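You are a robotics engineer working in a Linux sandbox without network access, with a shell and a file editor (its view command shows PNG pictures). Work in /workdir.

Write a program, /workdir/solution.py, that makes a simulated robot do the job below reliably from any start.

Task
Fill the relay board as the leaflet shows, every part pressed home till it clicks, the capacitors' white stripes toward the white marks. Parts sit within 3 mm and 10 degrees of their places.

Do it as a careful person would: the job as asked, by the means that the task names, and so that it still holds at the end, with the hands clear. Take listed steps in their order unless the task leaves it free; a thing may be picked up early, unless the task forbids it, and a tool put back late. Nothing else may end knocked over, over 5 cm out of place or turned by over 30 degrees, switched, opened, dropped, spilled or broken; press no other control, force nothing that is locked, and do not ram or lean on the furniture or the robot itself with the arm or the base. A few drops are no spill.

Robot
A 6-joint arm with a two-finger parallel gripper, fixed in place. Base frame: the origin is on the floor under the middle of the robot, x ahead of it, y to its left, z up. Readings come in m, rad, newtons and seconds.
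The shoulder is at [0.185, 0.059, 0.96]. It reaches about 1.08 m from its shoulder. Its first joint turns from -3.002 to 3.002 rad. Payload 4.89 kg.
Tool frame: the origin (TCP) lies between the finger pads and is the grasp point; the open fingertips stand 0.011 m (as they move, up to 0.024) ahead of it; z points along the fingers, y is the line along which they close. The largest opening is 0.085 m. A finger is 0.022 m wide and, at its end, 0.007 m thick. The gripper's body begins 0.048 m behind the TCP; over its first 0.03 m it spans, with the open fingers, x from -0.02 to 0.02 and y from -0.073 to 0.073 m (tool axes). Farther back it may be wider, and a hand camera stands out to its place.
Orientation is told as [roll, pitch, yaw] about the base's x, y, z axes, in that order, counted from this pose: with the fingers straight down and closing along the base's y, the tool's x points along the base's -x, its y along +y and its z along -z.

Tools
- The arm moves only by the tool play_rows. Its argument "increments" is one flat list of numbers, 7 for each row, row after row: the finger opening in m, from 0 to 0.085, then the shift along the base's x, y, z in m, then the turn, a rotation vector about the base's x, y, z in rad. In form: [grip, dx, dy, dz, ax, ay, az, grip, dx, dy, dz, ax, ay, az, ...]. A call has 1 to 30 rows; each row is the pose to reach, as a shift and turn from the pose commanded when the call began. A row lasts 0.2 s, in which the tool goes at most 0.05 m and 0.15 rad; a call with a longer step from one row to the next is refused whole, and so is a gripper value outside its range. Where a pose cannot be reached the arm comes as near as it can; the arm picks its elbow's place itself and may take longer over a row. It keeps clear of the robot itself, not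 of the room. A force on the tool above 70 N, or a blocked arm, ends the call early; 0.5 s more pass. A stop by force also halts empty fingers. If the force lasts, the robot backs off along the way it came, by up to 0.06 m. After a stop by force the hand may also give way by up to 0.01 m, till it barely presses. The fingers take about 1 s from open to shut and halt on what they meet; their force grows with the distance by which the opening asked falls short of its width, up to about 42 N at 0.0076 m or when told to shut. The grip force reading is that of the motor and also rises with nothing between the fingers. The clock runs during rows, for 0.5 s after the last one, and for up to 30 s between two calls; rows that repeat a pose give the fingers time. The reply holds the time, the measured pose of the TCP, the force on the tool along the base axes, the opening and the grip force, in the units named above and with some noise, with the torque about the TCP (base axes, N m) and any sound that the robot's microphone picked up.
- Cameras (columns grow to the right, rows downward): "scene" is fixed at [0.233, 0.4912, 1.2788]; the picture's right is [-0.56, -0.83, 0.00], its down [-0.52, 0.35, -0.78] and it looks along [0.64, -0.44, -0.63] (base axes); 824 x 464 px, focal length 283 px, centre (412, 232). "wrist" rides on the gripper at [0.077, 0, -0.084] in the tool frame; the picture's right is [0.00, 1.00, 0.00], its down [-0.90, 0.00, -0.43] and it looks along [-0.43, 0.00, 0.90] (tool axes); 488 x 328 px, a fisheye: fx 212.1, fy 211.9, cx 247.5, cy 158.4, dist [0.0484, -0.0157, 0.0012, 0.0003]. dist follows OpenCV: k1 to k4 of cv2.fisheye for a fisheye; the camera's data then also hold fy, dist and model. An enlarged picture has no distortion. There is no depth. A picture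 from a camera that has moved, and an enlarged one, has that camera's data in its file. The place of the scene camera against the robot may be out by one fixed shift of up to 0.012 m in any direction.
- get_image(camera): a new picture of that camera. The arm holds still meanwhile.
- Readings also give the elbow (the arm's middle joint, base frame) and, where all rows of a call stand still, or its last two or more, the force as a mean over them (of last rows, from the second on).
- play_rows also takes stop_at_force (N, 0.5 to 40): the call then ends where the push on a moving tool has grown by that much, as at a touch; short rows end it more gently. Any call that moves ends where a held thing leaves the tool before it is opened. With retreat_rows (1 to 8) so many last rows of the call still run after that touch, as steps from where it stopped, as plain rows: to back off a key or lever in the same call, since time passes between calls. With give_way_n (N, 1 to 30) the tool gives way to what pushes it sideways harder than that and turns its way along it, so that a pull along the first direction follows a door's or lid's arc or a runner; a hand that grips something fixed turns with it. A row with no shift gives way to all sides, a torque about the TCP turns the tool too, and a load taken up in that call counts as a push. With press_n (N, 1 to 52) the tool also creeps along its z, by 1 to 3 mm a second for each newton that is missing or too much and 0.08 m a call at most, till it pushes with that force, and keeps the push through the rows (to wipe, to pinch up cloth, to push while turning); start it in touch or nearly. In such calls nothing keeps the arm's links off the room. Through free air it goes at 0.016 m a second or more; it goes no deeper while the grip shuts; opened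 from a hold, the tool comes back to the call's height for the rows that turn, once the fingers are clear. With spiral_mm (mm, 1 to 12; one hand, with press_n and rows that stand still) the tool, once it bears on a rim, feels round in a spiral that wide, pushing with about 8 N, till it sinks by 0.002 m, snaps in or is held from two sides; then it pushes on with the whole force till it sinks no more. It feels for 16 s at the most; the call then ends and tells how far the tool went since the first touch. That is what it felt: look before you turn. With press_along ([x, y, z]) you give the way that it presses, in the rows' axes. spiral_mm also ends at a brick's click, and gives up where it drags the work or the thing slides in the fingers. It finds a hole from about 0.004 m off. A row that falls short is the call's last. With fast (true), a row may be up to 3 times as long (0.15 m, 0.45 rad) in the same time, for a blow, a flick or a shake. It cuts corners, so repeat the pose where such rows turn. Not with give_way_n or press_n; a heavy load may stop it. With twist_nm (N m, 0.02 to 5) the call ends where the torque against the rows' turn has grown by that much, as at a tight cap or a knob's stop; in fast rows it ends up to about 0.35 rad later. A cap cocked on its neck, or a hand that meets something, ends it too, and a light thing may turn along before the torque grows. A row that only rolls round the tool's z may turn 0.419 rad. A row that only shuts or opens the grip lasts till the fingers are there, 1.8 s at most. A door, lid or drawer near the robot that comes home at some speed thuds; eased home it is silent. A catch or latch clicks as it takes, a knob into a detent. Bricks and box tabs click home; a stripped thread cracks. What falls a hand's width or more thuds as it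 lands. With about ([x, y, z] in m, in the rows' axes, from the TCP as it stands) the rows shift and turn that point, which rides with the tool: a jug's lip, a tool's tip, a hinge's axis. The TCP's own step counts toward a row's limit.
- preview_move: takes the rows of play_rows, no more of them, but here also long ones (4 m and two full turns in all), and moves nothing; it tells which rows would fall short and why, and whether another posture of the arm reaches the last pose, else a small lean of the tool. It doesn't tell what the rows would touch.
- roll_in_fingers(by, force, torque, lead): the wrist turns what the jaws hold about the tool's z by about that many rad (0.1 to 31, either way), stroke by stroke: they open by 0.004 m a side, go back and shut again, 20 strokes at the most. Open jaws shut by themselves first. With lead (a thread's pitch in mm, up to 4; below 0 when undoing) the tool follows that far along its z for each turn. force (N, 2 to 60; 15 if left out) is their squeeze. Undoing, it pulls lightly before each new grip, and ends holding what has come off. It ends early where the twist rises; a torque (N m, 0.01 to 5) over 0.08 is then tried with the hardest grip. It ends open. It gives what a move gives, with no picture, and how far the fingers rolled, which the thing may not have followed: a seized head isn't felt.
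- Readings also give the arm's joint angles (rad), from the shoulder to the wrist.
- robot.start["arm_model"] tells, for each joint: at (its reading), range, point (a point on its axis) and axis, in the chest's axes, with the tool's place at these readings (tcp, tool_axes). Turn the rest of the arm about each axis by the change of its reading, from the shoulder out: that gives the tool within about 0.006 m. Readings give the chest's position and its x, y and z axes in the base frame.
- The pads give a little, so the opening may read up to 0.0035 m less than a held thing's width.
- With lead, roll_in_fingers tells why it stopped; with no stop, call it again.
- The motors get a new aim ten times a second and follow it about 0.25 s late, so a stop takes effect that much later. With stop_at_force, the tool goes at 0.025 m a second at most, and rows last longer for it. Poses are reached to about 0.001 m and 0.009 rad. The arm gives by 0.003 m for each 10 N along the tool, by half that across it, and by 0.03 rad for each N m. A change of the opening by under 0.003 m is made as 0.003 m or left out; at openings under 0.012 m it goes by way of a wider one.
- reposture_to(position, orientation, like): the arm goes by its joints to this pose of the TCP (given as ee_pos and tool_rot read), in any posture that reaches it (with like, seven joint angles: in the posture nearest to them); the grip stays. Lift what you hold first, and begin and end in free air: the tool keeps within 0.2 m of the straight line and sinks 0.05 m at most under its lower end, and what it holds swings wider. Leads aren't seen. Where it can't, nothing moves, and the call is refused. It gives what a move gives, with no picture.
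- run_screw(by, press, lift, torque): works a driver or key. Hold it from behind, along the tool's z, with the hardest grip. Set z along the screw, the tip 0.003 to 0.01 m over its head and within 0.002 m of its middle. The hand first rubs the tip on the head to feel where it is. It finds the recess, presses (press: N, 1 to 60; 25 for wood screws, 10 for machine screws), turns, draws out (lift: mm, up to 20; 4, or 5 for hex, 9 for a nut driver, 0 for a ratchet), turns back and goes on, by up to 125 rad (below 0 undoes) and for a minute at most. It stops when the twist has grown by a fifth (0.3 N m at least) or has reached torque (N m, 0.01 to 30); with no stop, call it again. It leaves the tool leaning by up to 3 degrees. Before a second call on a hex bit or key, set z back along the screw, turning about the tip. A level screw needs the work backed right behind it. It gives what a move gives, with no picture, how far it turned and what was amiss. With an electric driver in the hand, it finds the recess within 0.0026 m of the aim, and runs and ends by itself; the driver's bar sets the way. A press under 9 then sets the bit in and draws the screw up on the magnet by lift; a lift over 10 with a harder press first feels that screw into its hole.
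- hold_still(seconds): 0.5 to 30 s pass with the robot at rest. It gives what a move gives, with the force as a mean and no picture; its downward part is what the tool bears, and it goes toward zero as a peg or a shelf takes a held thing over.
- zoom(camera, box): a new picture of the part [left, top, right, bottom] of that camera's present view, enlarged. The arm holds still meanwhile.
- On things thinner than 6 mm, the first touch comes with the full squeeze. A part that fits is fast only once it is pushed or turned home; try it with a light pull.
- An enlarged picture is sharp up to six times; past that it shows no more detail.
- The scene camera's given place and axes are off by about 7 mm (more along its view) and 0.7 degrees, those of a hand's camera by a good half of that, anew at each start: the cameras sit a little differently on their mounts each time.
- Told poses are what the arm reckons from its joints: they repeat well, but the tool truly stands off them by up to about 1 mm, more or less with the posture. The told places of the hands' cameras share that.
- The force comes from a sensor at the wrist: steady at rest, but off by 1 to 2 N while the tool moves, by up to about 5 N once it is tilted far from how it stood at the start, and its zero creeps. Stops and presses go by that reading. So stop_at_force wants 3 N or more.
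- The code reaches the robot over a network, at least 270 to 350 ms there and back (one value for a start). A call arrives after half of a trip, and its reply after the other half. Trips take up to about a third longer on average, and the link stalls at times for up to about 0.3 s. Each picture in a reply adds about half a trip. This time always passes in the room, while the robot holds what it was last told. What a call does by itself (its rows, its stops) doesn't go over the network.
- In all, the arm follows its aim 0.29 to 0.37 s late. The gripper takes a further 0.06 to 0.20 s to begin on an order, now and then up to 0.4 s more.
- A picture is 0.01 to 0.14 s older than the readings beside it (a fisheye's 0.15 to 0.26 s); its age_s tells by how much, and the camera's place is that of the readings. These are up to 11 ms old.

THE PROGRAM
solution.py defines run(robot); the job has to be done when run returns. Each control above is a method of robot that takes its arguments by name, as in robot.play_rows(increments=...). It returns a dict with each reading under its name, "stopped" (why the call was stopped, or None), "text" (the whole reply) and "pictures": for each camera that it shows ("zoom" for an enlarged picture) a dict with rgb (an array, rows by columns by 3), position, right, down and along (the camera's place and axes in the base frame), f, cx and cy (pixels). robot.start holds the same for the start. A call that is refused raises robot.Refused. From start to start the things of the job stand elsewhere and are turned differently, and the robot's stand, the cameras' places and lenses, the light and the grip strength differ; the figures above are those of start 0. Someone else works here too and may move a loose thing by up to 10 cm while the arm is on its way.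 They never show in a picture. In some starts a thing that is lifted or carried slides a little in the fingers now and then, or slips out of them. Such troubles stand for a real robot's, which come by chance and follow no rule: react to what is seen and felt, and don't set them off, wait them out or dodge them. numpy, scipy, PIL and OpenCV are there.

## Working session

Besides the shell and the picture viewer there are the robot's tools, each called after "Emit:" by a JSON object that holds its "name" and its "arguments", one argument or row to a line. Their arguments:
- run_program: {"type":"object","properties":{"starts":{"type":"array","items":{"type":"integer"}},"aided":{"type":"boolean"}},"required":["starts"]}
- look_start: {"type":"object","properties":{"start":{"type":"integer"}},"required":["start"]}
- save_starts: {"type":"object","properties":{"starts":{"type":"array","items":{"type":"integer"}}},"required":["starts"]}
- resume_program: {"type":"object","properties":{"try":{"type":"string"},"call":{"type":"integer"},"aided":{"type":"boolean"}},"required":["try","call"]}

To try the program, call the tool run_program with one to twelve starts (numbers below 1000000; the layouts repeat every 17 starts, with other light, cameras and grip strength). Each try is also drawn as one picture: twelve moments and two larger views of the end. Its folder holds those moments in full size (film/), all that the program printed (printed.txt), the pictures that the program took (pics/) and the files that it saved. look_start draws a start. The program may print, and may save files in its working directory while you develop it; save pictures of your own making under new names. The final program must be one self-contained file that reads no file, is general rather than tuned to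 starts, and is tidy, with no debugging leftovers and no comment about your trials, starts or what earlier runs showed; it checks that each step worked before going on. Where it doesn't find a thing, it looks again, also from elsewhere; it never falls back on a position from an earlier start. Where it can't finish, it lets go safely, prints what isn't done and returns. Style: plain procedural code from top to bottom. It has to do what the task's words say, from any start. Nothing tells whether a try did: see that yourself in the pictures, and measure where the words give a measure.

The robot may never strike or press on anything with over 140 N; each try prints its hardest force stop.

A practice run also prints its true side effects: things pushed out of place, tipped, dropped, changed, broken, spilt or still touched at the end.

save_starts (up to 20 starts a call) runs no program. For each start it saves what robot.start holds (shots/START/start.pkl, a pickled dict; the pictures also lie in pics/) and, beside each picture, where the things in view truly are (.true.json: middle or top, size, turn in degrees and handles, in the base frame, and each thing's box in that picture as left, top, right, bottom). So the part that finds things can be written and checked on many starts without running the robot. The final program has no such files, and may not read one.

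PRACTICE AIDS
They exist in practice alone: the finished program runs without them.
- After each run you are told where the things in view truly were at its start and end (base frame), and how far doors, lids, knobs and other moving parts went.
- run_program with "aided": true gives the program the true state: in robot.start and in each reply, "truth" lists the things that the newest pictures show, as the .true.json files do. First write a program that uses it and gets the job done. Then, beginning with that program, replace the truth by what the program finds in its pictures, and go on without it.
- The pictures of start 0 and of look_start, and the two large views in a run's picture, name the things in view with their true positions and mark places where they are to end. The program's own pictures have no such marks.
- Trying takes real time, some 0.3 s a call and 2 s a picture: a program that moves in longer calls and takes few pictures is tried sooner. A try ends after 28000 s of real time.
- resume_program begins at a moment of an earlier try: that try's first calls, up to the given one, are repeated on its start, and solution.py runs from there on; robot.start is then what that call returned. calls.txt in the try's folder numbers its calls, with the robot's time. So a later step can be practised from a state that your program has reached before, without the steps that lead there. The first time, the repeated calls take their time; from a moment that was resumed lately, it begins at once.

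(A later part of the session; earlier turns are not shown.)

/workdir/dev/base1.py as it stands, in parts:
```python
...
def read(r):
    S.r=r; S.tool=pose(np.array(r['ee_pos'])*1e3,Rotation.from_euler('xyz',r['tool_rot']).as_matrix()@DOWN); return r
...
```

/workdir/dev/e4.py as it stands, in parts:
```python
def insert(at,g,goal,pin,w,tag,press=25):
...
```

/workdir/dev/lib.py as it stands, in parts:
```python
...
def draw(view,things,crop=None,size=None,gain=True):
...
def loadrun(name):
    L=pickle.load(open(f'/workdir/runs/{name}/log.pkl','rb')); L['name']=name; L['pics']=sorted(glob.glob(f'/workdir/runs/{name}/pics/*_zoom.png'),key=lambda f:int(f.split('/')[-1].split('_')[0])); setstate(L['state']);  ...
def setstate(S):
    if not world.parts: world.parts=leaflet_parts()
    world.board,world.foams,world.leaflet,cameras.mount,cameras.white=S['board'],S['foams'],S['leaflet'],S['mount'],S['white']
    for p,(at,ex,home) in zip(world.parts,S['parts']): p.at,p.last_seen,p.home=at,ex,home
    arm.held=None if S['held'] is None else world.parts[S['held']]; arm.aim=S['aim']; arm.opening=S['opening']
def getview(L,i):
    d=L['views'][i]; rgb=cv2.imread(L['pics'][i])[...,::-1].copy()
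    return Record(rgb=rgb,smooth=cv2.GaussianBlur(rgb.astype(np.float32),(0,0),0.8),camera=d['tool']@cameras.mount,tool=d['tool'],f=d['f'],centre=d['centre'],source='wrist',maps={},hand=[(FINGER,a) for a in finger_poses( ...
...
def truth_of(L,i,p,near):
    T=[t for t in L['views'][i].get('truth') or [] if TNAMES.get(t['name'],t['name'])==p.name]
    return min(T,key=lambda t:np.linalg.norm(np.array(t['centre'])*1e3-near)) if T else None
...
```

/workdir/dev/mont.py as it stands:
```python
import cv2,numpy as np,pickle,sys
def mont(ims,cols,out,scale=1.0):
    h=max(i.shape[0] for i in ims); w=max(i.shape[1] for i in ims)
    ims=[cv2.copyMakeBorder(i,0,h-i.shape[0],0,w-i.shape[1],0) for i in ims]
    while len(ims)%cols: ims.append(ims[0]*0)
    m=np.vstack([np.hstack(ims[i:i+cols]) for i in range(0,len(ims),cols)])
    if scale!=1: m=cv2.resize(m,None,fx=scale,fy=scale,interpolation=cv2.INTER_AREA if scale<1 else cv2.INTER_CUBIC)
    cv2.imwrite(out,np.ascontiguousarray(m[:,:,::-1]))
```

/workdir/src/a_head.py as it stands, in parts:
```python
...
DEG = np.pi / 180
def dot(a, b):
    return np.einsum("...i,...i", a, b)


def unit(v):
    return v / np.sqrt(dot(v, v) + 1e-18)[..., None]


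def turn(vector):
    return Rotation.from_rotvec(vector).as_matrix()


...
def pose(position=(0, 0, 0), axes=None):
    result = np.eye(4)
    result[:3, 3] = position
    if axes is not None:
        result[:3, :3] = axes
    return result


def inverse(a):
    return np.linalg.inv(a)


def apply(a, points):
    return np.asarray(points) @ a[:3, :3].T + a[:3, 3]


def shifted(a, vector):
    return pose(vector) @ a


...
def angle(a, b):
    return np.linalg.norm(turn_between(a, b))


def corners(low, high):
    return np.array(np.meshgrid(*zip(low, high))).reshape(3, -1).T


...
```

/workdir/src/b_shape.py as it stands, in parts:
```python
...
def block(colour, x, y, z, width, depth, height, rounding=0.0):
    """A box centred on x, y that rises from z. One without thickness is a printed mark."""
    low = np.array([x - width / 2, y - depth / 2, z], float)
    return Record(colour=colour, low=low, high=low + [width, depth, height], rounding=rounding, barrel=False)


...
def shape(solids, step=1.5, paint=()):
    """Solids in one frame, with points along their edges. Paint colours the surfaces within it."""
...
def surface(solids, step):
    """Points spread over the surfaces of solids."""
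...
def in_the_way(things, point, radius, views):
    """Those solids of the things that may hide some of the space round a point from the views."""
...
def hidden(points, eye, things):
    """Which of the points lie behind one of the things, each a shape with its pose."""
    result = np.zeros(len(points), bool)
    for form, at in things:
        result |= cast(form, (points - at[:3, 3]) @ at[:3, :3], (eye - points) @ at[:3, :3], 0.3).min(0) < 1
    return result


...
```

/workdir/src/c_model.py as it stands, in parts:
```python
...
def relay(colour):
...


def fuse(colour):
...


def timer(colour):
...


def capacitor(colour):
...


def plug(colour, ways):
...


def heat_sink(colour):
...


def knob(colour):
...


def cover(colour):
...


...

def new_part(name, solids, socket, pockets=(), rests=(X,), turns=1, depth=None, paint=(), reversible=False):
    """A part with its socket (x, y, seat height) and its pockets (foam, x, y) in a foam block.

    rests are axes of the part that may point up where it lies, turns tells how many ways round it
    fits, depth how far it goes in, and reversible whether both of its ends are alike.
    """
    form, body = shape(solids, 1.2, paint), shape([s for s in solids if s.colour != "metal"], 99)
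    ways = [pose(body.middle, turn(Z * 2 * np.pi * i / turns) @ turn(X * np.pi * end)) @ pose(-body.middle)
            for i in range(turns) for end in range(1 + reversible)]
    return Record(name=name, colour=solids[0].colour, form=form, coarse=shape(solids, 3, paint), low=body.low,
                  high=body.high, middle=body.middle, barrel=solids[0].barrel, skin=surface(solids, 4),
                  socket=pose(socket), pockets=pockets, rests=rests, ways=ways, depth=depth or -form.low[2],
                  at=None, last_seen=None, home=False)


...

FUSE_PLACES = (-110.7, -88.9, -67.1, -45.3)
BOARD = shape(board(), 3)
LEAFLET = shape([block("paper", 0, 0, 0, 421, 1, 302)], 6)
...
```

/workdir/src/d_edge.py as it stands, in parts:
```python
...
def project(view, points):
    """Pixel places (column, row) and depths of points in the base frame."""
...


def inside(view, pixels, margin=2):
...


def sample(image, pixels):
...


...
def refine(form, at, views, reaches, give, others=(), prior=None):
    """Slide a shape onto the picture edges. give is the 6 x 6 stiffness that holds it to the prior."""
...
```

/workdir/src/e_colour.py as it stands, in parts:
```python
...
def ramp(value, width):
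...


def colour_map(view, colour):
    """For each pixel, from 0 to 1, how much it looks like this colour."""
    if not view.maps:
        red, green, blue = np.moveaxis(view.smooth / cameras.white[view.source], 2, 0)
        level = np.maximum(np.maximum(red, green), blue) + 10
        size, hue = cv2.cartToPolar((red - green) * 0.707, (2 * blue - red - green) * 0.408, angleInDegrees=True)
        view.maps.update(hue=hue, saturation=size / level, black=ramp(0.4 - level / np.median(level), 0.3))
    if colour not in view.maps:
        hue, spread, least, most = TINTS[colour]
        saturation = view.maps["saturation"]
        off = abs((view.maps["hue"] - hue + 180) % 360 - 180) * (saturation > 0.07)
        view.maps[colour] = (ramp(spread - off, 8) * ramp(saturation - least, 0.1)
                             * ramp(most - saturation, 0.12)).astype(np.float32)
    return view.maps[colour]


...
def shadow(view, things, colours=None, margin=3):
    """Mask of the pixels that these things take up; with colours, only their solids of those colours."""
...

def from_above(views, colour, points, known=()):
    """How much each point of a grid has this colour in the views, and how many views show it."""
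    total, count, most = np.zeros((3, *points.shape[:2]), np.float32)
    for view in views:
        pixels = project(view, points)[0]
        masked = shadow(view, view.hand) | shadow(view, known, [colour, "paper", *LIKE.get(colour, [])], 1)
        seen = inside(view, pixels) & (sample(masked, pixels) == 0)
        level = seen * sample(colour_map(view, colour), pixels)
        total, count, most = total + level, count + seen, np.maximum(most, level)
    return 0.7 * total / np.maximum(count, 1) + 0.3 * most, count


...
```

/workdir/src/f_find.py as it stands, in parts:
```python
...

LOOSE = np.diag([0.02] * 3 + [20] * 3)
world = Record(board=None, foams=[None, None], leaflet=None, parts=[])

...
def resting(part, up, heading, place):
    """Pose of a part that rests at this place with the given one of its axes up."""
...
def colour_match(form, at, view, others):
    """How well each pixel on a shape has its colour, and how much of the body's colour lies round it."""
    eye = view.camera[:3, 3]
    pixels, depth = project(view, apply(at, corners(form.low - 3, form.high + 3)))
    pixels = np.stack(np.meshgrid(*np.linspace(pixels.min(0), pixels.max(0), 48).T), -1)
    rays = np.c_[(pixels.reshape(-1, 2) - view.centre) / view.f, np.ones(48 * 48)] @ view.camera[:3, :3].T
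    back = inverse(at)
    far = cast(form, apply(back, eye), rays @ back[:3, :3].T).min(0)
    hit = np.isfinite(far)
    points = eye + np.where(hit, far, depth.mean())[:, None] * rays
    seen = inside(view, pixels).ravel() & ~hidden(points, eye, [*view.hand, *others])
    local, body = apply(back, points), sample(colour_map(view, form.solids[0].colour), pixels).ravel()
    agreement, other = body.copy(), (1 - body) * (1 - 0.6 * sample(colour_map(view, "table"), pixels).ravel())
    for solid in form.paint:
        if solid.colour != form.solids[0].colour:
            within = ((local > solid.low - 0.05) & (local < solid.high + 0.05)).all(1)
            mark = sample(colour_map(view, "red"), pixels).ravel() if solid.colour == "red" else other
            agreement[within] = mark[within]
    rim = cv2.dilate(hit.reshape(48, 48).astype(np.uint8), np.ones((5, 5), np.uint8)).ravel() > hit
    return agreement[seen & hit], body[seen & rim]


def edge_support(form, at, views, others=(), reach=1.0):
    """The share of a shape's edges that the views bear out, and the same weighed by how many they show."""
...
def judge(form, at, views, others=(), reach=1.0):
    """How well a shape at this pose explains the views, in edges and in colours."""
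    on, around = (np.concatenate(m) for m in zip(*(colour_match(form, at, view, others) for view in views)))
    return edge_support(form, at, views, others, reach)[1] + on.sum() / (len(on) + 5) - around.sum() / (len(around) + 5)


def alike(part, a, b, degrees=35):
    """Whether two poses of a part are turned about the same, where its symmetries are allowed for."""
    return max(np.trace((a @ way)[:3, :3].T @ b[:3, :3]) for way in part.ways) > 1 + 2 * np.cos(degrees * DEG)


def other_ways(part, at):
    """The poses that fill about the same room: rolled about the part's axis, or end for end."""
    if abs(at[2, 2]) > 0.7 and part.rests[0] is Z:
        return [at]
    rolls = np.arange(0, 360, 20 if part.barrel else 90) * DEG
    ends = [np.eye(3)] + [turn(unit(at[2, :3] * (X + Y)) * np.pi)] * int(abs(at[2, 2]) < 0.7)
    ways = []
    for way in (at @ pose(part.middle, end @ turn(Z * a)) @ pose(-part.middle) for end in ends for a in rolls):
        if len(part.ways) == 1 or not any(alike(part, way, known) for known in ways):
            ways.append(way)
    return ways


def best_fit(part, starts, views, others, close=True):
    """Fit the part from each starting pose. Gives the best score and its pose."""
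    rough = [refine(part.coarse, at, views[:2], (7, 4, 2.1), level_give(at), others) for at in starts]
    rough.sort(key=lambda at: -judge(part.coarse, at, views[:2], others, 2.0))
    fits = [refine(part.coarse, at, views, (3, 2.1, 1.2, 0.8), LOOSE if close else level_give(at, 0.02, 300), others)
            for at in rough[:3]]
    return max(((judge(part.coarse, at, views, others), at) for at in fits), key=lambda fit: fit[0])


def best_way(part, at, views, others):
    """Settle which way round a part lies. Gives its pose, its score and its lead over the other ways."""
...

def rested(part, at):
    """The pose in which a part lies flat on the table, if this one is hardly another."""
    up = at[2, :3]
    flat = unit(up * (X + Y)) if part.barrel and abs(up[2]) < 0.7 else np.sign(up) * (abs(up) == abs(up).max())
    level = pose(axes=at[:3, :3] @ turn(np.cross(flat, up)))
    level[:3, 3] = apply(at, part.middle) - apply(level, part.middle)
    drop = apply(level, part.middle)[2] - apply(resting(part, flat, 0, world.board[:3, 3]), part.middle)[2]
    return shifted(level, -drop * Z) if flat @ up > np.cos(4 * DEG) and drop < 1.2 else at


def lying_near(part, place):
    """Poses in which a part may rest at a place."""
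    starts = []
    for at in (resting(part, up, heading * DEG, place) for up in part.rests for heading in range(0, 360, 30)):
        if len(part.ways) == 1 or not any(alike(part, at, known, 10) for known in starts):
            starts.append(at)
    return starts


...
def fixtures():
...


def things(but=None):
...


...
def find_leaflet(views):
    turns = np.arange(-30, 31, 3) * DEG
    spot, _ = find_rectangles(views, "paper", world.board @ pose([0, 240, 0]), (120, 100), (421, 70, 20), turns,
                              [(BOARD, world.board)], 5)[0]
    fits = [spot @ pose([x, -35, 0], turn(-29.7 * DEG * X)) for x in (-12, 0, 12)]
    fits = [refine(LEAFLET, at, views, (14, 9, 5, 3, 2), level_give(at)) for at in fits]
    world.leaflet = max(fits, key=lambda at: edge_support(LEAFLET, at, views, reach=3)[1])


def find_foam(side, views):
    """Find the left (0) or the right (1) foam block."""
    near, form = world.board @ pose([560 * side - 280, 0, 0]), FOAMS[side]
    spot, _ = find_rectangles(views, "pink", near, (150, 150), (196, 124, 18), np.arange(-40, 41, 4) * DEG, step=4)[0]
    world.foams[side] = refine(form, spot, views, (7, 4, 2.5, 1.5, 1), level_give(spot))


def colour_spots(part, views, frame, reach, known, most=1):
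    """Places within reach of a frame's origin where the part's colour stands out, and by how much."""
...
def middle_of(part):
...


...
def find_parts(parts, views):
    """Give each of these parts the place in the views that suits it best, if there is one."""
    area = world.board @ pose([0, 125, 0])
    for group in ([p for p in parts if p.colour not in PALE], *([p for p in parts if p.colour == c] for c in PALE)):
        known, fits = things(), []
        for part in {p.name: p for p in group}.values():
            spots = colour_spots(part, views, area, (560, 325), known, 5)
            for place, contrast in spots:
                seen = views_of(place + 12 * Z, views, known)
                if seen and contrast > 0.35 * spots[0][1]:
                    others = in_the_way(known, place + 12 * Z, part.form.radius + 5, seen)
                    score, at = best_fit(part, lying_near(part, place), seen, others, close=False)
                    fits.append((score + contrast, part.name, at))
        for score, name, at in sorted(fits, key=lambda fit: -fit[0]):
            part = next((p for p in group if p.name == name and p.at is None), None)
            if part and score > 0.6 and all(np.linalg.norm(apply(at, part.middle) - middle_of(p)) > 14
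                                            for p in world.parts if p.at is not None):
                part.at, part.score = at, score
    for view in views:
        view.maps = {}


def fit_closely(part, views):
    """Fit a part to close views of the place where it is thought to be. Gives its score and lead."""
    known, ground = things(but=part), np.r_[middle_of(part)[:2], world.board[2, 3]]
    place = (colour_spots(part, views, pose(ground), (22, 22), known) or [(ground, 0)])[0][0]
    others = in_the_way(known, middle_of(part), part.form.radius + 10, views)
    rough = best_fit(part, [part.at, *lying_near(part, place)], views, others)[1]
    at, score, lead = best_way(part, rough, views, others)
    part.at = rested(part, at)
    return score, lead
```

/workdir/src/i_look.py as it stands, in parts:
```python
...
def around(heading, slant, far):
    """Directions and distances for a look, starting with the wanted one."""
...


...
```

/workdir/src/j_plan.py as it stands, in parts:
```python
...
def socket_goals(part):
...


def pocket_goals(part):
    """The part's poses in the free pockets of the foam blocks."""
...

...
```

```bash
cd /workdir && export OMP_NUM_THREADS=1 OPENBLAS_NUM_THREADS=1; mkdir -p old && cp -r src old/src_015 && python3 - <<'E'
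def sub(path, pairs):
    s=open(path).read()
    for a,b in pairs:
        assert s.count(a)==1,(path,a,s.count(a)); s=s.replace(a,b)
    open(path,'w').write(s)
s=open('src/c_model.py').read()
a=s.index('def new_part'); b=s.index('FUSE_PLACES = ')
s=s[:a]+'''def new_part(name, step, solids, socket, pockets=(), rests=(X,), turns=1, depth=None, paint=(), push=16):
    """A part with its step in the leaflet, its socket (x, y, seat height) and its pockets (foam, x, y).

    rests are axes of the part that may point up where it lies, turns tells how many ways round it fits,
    depth how far it goes in, and push the force that starts it. Without pins, its two ends look alike.
    """
    form, body = shape(solids, 1.2, paint), shape([s for s in solids if s.colour != "metal"], 99)
    ways = [pose(body.middle, turn(Z * 2 * np.pi * i / turns) @ turn(X * np.pi * end)) @ pose(-body.middle)
            for i in range(turns) for end in range(1 if pockets else 2)]
    return Record(name=name, step=step, colour=solids[0].colour, form=form, coarse=shape(solids, 3, paint),
                  low=body.low, high=body.high, middle=body.middle, barrel=solids[0].barrel, skin=surface(solids, 4),
                  socket=pose(socket), pockets=pockets, rests=rests, ways=ways, depth=depth or -form.low[2], push=push,
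                  at=None, last_seen=None, home=False, bad_grips=[])


def leaflet_parts():
    """The parts in the order of the leaflet's steps."""
    across = (-72.9, -24.3, 24.3, 72.9)
    rolls = [turn(Z * a * DEG) @ -Y for a in (0, 120, 240)]
    stripe = [block("white", 0, -12.4, 1.3, 10.1, 2, 36.8)]
    parts = [new_part(f"{colour} relay", 2, relay(colour), (x, 68, 25.4), [(0, p, 36) for p in across])
             for colour, x in zip(("orange", "blue", "blue", "orange"), (-117, -71, -25, 21))]
    parts += [new_part(f"{colour} fuse", 3, fuse(colour), (x, 0, 29.3), [(0, p, -36) for p in across], turns=2)
              for colour, x in zip(("yellow", "green", "red", "blue"), FUSE_PLACES)]
    parts.append(new_part("fuse cover", 4, cover("clear"), (-78, 0, 18.8), (), (Z,), 2, 31.4))
    parts.append(new_part("heat sink", 5, heat_sink("gold"), (117, 0, 20.1), (), (X, Y), 2, 18.6))
    parts += [new_part("capacitor", 5, capacitor("purple"), (x, 0, 23.9), [(1, -72.9, 36), (1, 72.9, 36)], rolls,
                       paint=stripe, push=27) for x in (12, 62)]
    parts.append(new_part("timer", 5, timer("cream"), (98, 68, 25.4), [(1, 0, 36)], (Y,)))
    parts += [new_part(f"{colour} knob", 6, knob(colour), (x, -66, 26), (), (Z,), 12, 14)
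              for colour, x in (("red", 58), ("white", 113))]
    parts += [new_part(f"{ways}-way plug", 6, plug("green", ways), (x, -66, 25.4), [(1, p, -36)], (Y,), 2)
              for ways, x, p in ((2, -118, 72.9), (3, -68, -72.9), (4, -8, 0))]
    return parts


'''+s[b:]
open('src/c_model.py','w').write(s)
sub('src/e_colour.py',[('''    if not view.maps:
''','''    if "hue" not in view.maps:
'''),('''saturation=size / level, black=ramp(0.4 - level / np.median(level), 0.3))''','''saturation=size / level)'''),
('''def from_above(''','''def mark_changes(view, before, known):
    """Give a view the colour "changed" where it differs from an earlier one, other than by the known things."""
    square = before.point + corners([-150, -150, 0], [150, 150, 0])[::2][:4]
    warp = cv2.getPerspectiveTransform(*(project(v, square)[0].astype(np.float32) for v in (before, view)))
    earlier = cv2.warpPerspective(before.smooth, warp, view.rgb.shape[1::-1], borderMode=cv2.BORDER_REPLICATE)
    ratio = np.log((view.smooth + 12) / (earlier + 12))
    ratio -= np.median(ratio, (0, 1))
    change = np.ptp(ratio, axis=2) + np.maximum(ratio.mean(2), -0.3 * ratio.mean(2))
    view.maps["changed"] = (ramp(change - 0.2, 0.2) * (1 - shadow(view, known))).astype(np.float32)


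def from_above(''')])
s=open('src/f_find.py').read()
s=s.replace('world = Record(board=None, foams=[None, None], leaflet=None, parts=[])','world = Record(table=None, board=None, foams=[None, None], leaflet=None, parts=[], scan=[], first_places=[])')
a=s.index('def fit_closely')
s=s[:a]+'''def fit_closely(part, views):
    """Fit a part to close views of the place where it is thought to be.

    Gives its score, its lead over the other ways round, and the share of its edges that each view bears out.
    """
    known, ground = things(but=part), ground_under(middle_of(part))
    place = ground_under((colour_spots(part, views, pose(ground), (22, 22), known) or [(ground, 0)])[0][0])
    others = in_the_way(known, middle_of(part), part.form.radius + 10, views)
    standing = [shifted(goal, 3 * Z) for goal in socket_goals(part)[:2] + pocket_goals(part)
                if np.linalg.norm(goal[:3, 3] - place) < 40]
    score, at = best_fit(part, [part.at, *standing, *lying_near(part, place)], views, others)
    at, score, lead = best_way(part, at, views, others)
    if score < 1.1 or rested(part, at) is at:
        leaning = best_fit(part, propped(part, at) + propped(part, levelled(part, at)), views, others)[1]
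        at, score, lead = max((at, score, lead), best_way(part, leaning, views, others), key=lambda fit: fit[1])
    if part.name == "capacitor":
        at, lead = striped(part, at, views, others, LOOSE)
    part.at = max((rested(part, at) @ way for way in part.ways), key=lambda way: np.trace(way[:3, :3].T @ part.at[:3, :3]))
    singly = [edge_support(part.form, refine(part.form, at, [v], (1.4, 0.8), FIRM, others), [v], others)[0] for v in views]
    return score, lead, np.median(singly)
'''
s=s.replace('''LOOSE = np.diag([0.02] * 3 + [20] * 3)
''','''LOOSE, FIRM = np.diag([0.02] * 3 + [20] * 3), np.diag([3.0] * 3 + [3000] * 3)
''')
a=s.index('def rested'); b=s.index('def lying_near')
s=s[:a]+'''def striped(part, at, views, others, give):
    """Turn a capacitor till its stripe is where the views show a pale band. Gives its pose and how sure that is."""
    angles = np.arange(-180, 180, 3) * DEG
    out, scores = np.c_[np.sin(angles), -np.cos(angles), 0 * angles], np.zeros(len(angles))
    offset = (angles - angles[:, None] + np.pi) % (2 * np.pi) - np.pi
    bands = np.array([abs(offset - middle * DEG) < 10 * DEG for middle in (-40, -13, 13, 40)], float)
    for view in views:
        eye = view.camera[:3, 3]
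        for radius, z, normals in ((10.5, 40.2, Z), (11.3, 40.2, Z), (12.5, 12, out), (12.5, 28, out)):
            points = apply(at, radius * out + z * Z)
            pixels = project(view, points)[0]
            seen = (dot(normals @ at[:3, :3].T, unit(eye - points)) > 0.2) & inside(view, pixels)
            seen &= ~hidden(points, eye, [*view.hand, *others])
            pale = np.log(sample(view.smooth, pixels[None])[0, :, 1] + 8)
            means = np.where(bands @ seen > 2, bands @ (seen * pale) / (bands @ seen + 1e-6), np.nan)
            steps = np.nan_to_num(means[[1, 2]] - means[[0, 3]]).clip(-1, 1)
            scores += steps.min(0) + 0.25 * steps.sum(0)
    best = angles[scores.argmax()]
    lead = scores.max() - scores[np.cos(angles - best) < 0.5].max()
    if lead > 0.4 and abs(best) > 14 * DEG:
        at = refine(part.form, at @ pose(axes=turn(best * Z)), views, (1.2, 0.8, 0.5), give, others)
    return at, lead / 10


def ground_under(point):
    """The point of the table, the board or a foam block that lies under a point."""
    height = 0
    for form, at in fixtures():
        if form is not LEAFLET and (abs(apply(inverse(at), point)) < form.highs[0])[:2].all():
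            height = form.highs[0, 2]
    return np.r_[point[:2], world.table[2, 3] + height]


def nearest_side(part, direction):
    """The outward normal of that side of a part which faces most nearly this way, in the part's frame."""
    if part.barrel and abs(direction[2]) < 0.7:
        return unit(direction * (X + Y))
    return np.sign(direction) * np.eye(3)[abs(direction).argmax()]


def levelled(part, at):
    """The nearest pose in which a part lies flat on the ground."""
    flat, middle = nearest_side(part, at[2, :3]), apply(at, part.middle)
    middle[2] = apply(resting(part, flat, 0, ground_under(middle)), part.middle)[2]
    return pose(middle, at[:3, :3] @ turn(np.cross(flat, at[2, :3]))) @ pose(-part.middle)


def rested(part, at):
    """The pose in which a part lies flat, if this one is hardly another."""
    level = levelled(part, at)
    return level if angle(at, level) < 4 * DEG and -2.5 < apply(at - level, part.middle)[2] < 1.2 else at


def propped(part, at):
    """Poses round this one in which the part leans on something."""
    middle = apply(at, part.middle)
    return [pose(middle + 0.15 * tilt * Z, turn(turn(Z * a * DEG) @ X * tilt * DEG)) @ pose(-middle) @ at
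            for tilt in (14, 28) for a in range(0, 360, 45)]


'''+s[b:]
s=s.replace('''    return edge_support(form, at, views, others, reach)[1] + on.sum() / (len(on) + 5) - around.sum() / (len(around) + 5)''',
'''    contrast = on.sum() / (len(on) + 5) - around.sum() / (len(around) + 5)
    return edge_support(form, at, views, others, reach)[1] + max(contrast, 0)''')
s=s.replace("points = eye + np.where(hit, far, depth.mean())[:, None] * rays","points = eye + np.where(hit, far, depth.min())[:, None] * rays")
s=s.replace('''    if abs(at[2, 2]) > 0.7 and part.rests[0] is Z:
        return [at]
''','')
s=s.replace('''    area = world.board @ pose([0, 125, 0])''','''    area = world.table @ pose([0, 125, 0])''').replace('world.board @ pose([0, 240, 0])','world.table @ pose([0, 240, 0])').replace("world.board @ pose([560 * side","world.table @ pose([560 * side")
s=s.replace("part.at, part.score = at, score","part.at = at")
open('src/f_find.py','w').write(s)
l=open('dev/lib.py').read().replace("S['mount'],S['white']\n","S['mount'],S['white']; world.table=S.get('table',S['board'])\n"); open('dev/lib.py','w').write(l)
E
cat > dev/t37.py <<'E'
# regression of fit_closely on logged examine events
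from lib import *
import collections
hard={'9:153','9:635','2:252','9:592','5:386','3:521','5:124','9:597','0:532','1:451','9:244','16:293','0:57','9:659'}
only=sys.argv[1]=='hard'; R=collections.defaultdict(list)
for s in map(int,sys.argv[2:]):
    L=loadrun(f'014_start{s}')
    for k,e in enumerate(L['log']):
        w=e['txt'].split()
        if w[0]=='examine' and not (k+1<len(L['log']) and L['log'][k+1]['txt'].startswith('examine')):
            key=f"{s}:{e['call']}"
            if only and key not in hard: continue
            setstate(e['state']); p=next(p for p in world.parts if p.at is not None and np.allclose(p.at,e['at'])); V=[getview(L,i) for i in range(e['nviews']-int(w[-3]),e['nviews'])]
            old=p.at; t0=time.process_time(); sc,lead,sh=fit_closely(p,V); dt=time.process_time()-t0; t=truth_of(L,e['nviews']-1,p,middle_of(p))
            err=np.linalg.norm(apply(p.at,p.form.middle)-np.array(t['centre'])*1e3) if t else -1; tilt=np.arccos(p.at[2,2].clip(-1,1))/DEG
            R[w[-4]].append((sc,sh,lead,dt))
            if key in hard or err>3 or sh<0.5 or angle(old,p.at)>0.06 or (t and min(abs(tilt-t['tilt']),abs(180-tilt-t['tilt']))>3): print(key,e['txt'][8:],f'-> {sc:.2f} {lead:.2f} share {sh:.2f} err {err:.1f} tilt {tilt:.0f}',t and t['tilt'],f'turned {angle(old,p.at)/DEG:.0f} {dt:.1f}s')
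if not only:
    for k,r in R.items(): print(k,len(r),np.percentile(r,[10,50],axis=0).T.ravel())
E
python3 dev/t37.py hard 0 1 2 3 5 9 16
```

```text
0:57 blue relay 2 -0.32 0.00 -> -0.25 0.00 share 0.10 err 80.4 tilt 123 90 turned 98 1.9s
0:532 timer 4 0.39 0.18 -> 0.43 0.18 share 0.69 err 0.5 tilt 1 0 turned 0 2.0s
1:451 timer 4 0.52 0.17 -> 0.54 0.17 share 0.74 err 0.6 tilt 1 0 turned 0 2.3s
2:252 blue fuse 2 1.00 0.48 -> 1.32 0.57 share 0.75 err 0.5 tilt 115 116 turned 30 1.4s
3:521 timer 2 0.06 0.05 -> 0.74 0.20 share 0.70 err 1.3 tilt 1 0 turned 92 1.7s
5:124 yellow fuse 2 1.12 0.32 -> 1.12 0.32 share 0.41 err 2.5 tilt 90 90 turned 0 0.5s
5:386 timer 2 0.06 0.04 -> 0.87 0.16 share 0.73 err 0.8 tilt 1 0 turned 85 1.8s
9:153 green fuse 4 0.48 0.12 -> 1.06 0.66 share 0.73 err 1.2 tilt 99 100 turned 21 2.2s
9:244 fuse cover 2 0.95 0.95 -> 0.95 1.45 share 0.65 err 3.1 tilt 0 0 turned 0 2.4s
9:592 timer 4 0.71 0.00 -> 0.64 0.20 share 0.80 err 1.2 tilt 1 0 turned 176 2.9s
9:597 timer 2 -0.00 0.00 -> 0.63 0.19 share 0.73 err 1.0 tilt 1 0 turned 69 2.0s
9:635 2-way plug 4 0.43 0.13 -> 0.66 0.23 share 0.43 err 6.2 tilt 100 90 turned 23 2.1s
9:659 2-way plug 2 -0.28 0.06 -> -0.26 0.08 share 0.11 err 89.3 tilt 60 89 turned 54 1.9s
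16:293 fuse cover 2 0.07 0.07 -> 0.17 0.39 share 0.20 err 277.7 tilt 28 0 turned 28 1.2s
```

```bash
cd /workdir && export OMP_NUM_THREADS=1 OPENBLAS_NUM_THREADS=1; cat > dev/t38.py <<'E'
from lib import *
s,c=sys.argv[2].split(':'); L=loadrun(f'{sys.argv[1]}_start{s}'); e=next(e for e in L['log'] if e['call']>=int(c) and e['txt'].startswith('examine')); setstate(e['state'])
p=next(p for p in world.parts if p.at is not None and np.allclose(p.at,e['at'])); n=int(sys.argv[3]); V=[getview(L,i) for i in range(e['nviews']-n,e['nviews'])]
print(fit_closely(p,V),truth_of(L,e['nviews']-1,p,middle_of(p)),apply(p.at,p.form.middle),p.at[2,:3])
mont([draw(v,[(p.form,p.at)],(middle_of(p),p.form.radius+10),330) for v in V],4,'v/a.png')
E
python3 dev/t38.py 014 9:635 4
```

```text
(np.float64(0.6560438104317105), np.float64(0.22548006024826772), np.float64(0.4320795077216567)) {'name': 'two-way terminal plug', 'centre': [0.713, -0.08, 0.751], 'size': [0.017, 0.015, 0.027], 'yaw': 88.0, 'tilt': 90, 'foot_top_z': [0.74, 0.762]} [719.08 -78.96 751.7 ] [-0.52  0.84 -0.17]
```

View /workdir/v/a.png

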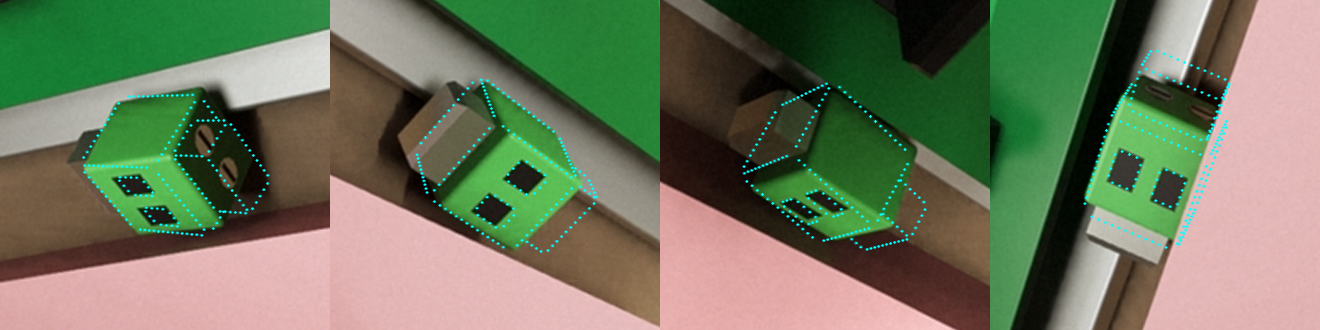

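```bash
cd /workdir && export OMP_NUM_THREADS=1 OPENBLAS_NUM_THREADS=1; python3 - <<'E'
s=open('src/f_find.py').read()
a=s.index('def other_ways'); b=s.index('def best_fit')
s=s[:a]+'''def other_ways(part, at):
    """The poses that fill about the same room, each once."""
    size = part.high - part.low
    rolls = turn(np.arange(0, 360, 20 if part.barrel else 360)[:, None] * DEG * Z)
    turns = [a for a in Rotation.create_group("O").as_matrix() if (abs(a) @ size < 1.45 * size).all()]
    ways = []
    for way in (at @ pose(part.middle, a @ roll) @ pose(-part.middle) for a in turns for roll in rolls):
        if not any(alike(part, way, known, 10) for known in ways):
            ways.append(way)
    return ways


'''+s[b:]
s=s.replace('''    return max(np.trace((a @ way)[:3, :3].T @ b[:3, :3]) for way in part.ways) > 1 + 2 * np.cos(degrees * DEG)''',
'''    return ((a @ part.ways) * b)[:, :3, :3].sum((1, 2)).max() > 1 + 2 * np.cos(degrees * DEG)''')
open('src/f_find.py','w').write(s)
s=open('src/c_model.py').read()
s=s.replace('''    ways = [pose(body.middle, turn(Z * 2 * np.pi * i / turns) @ turn(X * np.pi * end)) @ pose(-body.middle)
            for i in range(turns) for end in range(1 if pockets else 2)]''','''    ways = np.array([pose(body.middle, turn(Z * 2 * np.pi * i / turns) @ turn(X * np.pi * end)) @ pose(-body.middle)
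                     for i in range(turns) for end in range(1 if pockets else 2)])''').replace('(), (Z,), 12, 14)','(), (Z,), 18, 14)')
open('src/c_model.py','w').write(s)
E
python3 -c "
import sys; sys.path.insert(0,'dev')
from lib import *
for p in leaflet_parts(): print(p.name,len(other_ways(p,np.eye(4))),end='; ')"; echo; (python3 dev/t37.py all 0 1 2 3 > /tmp/a1 & python3 dev/t37.py all 5 6 9 16 > /tmp/a2; wait); cat /tmp/a1 /tmp/a2
```

```text
orange relay 16; blue relay 16; blue relay 16; orange relay 16; yellow fuse 4; green fuse 4; red fuse 4; blue fuse 4; fuse cover 2; heat sink 6; capacitor 46; capacitor 46; timer 8; red knob 6; white knob 6; 2-way plug 12; 3-way plug 8; 4-way plug 4; 
0:57 blue relay 2 -0.32 0.00 -> -0.25 0.00 share 0.10 err 80.4 tilt 123 90 turned 98 2.0s
0:164 green fuse 2 1.14 0.41 -> 1.14 0.41 share 0.38 err 0.3 tilt 90 90 turned 0 0.7s
0:532 timer 4 0.39 0.18 -> 0.43 0.18 share 0.69 err 0.5 tilt 1 0 turned 0 2.4s
0:537 red knob 2 1.73 1.73 -> 1.82 1.31 share 0.74 err -1.0 tilt 0 None turned 9 0.3s
0:541 red knob 2 1.63 1.63 -> 1.68 0.83 share 0.72 err -1.0 tilt 0 None turned 9 0.3s
1:451 timer 4 0.52 0.17 -> 0.54 0.17 share 0.74 err 0.6 tilt 1 0 turned 0 2.5s
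2:234 blue fuse 2 0.90 0.35 -> 1.23 0.54 share 0.75 err 0.7 tilt 101 101 turned 5 1.4s
2:252 blue fuse 2 1.00 0.48 -> 1.32 0.58 share 0.75 err 0.5 tilt 115 116 turned 30 1.4s
2:631 red knob 2 1.54 1.54 -> 1.60 0.86 share 0.75 err -1.0 tilt 0 None turned 9 0.3s
2:651 red knob 2 1.81 1.81 -> 1.93 1.05 share 0.78 err -1.0 tilt 0 None turned 4 0.4s
3:397 capacitor 2 -0.36 0.00 -> -0.32 0.00 share 0.06 err 49.5 tilt 90 90 turned 132 4.4s
3:411 capacitor 4 1.26 0.01 -> 1.26 0.40 share 0.79 err 1.2 tilt 90 90 turned 162 2.0s
3:521 timer 2 0.06 0.05 -> 0.74 0.20 share 0.70 err 1.3 tilt 1 0 turned 92 1.9s
3:525 red knob 2 1.83 1.83 -> 1.86 0.78 share 0.75 err -1.0 tilt 0 None turned 6 0.4s
3:539 white knob 2 1.04 1.04 -> 1.20 0.70 share 0.71 err -1.0 tilt 0 None turned 5 0.4s
relay 25 [1.14 1.25 0.71 0.75 0.08 0.17 0.76 1.02]
fuse 28 [1.22 1.43 0.7  0.75 0.42 0.67 0.47 0.54]
cover 4 [0.83 0.94 0.65 0.66 0.17 0.33 1.55 1.91]
sink 9 [0.9  0.98 0.64 0.69 0.67 0.77 1.89 2.1 ]
capacitor 19 [1.18 1.31 0.74 0.78 0.19 0.29 1.92 2.16]
timer 13 [0.55 0.93 0.66 0.7  0.09 0.15 0.98 2.4 ]
knob 12 [1.21 1.63 0.67 0.72 0.78 1.05 0.31 0.36]
plug 22 [1.17 1.29 0.74 0.77 0.45 0.52 0.56 0.72]
5:118 yellow fuse 2 1.15 0.34 -> 1.16 0.34 share 0.42 err 2.1 tilt 90 90 turned 0 0.4s
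5:124 yellow fuse 2 1.12 0.32 -> 1.12 0.32 share 0.41 err 2.5 tilt 90 90 turned 0 0.4s
5:130 yellow fuse 2 1.14 0.33 -> 1.14 0.33 share 0.42 err 2.5 tilt 90 90 turned 0 0.4s
5:386 timer 2 0.06 0.04 -> 0.87 0.16 share 0.73 err 0.8 tilt 1 0 turned 85 1.7s
9:153 green fuse 4 0.48 0.12 -> 1.06 0.54 share 0.73 err 1.2 tilt 99 100 turned 21 2.2s
9:228 fuse cover 4 0.68 0.68 -> 0.68 0.16 share 0.64 err 3.0 tilt 0 0 turned 0 1.8s
9:234 fuse cover 2 -0.19 -0.19 -> 0.86 0.17 share 0.67 err 2.8 tilt 0 0 turned 90 1.4s
9:244 fuse cover 2 0.95 0.95 -> 0.95 0.06 share 0.65 err 3.1 tilt 0 0 turned 0 1.5s
9:592 timer 4 0.71 0.00 -> 0.64 0.20 share 0.80 err 1.2 tilt 1 0 turned 176 2.5s
9:597 timer 2 -0.00 0.00 -> 0.63 0.19 share 0.73 err 1.0 tilt 1 0 turned 69 1.8s
9:635 2-way plug 4 0.43 0.13 -> 0.44 0.10 share 0.31 err 3.0 tilt 23 90 turned 117 2.5s
9:659 2-way plug 2 -0.28 0.06 -> -0.20 0.01 share 0.16 err 90.0 tilt 20 89 turned 70 1.6s
9:678 2-way plug 2 -0.26 0.04 -> 0.08 0.10 share 0.25 err 101.4 tilt 163 90 turned 110 1.8s
16:293 fuse cover 2 0.07 0.07 -> 0.18 0.02 share 0.21 err 276.0 tilt 63 0 turned 63 1.7s
16:480 red knob 2 1.90 1.90 -> 2.00 1.57 share 0.78 err -1.0 tilt 0 None turned 10 0.3s
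16:496 white knob 2 1.37 1.37 -> 1.55 1.02 share 0.72 err -1.0 tilt 0 None turned 5 0.3s
relay 28 [1.04 1.26 0.73 0.76 0.11 0.16 0.73 0.88]
fuse 27 [1.14 1.43 0.54 0.75 0.46 0.62 0.44 0.55]
cover 9 [0.58 0.95 0.53 0.64 0.05 0.17 1.26 1.48]
sink 11 [0.94 1.1  0.63 0.7  0.66 0.88 0.72 0.93]
capacitor 13 [1.1  1.2  0.73 0.78 0.15 0.26 1.72 2.46]
timer 7 [0.63 1.06 0.67 0.7  0.11 0.14 0.73 1.74]
knob 6 [1.46 1.56 0.71 0.72 0.89 1.04 0.27 0.33]
plug 18 [0.33 1.25 0.29 0.78 0.1  0.55 0.64 1.59]
```

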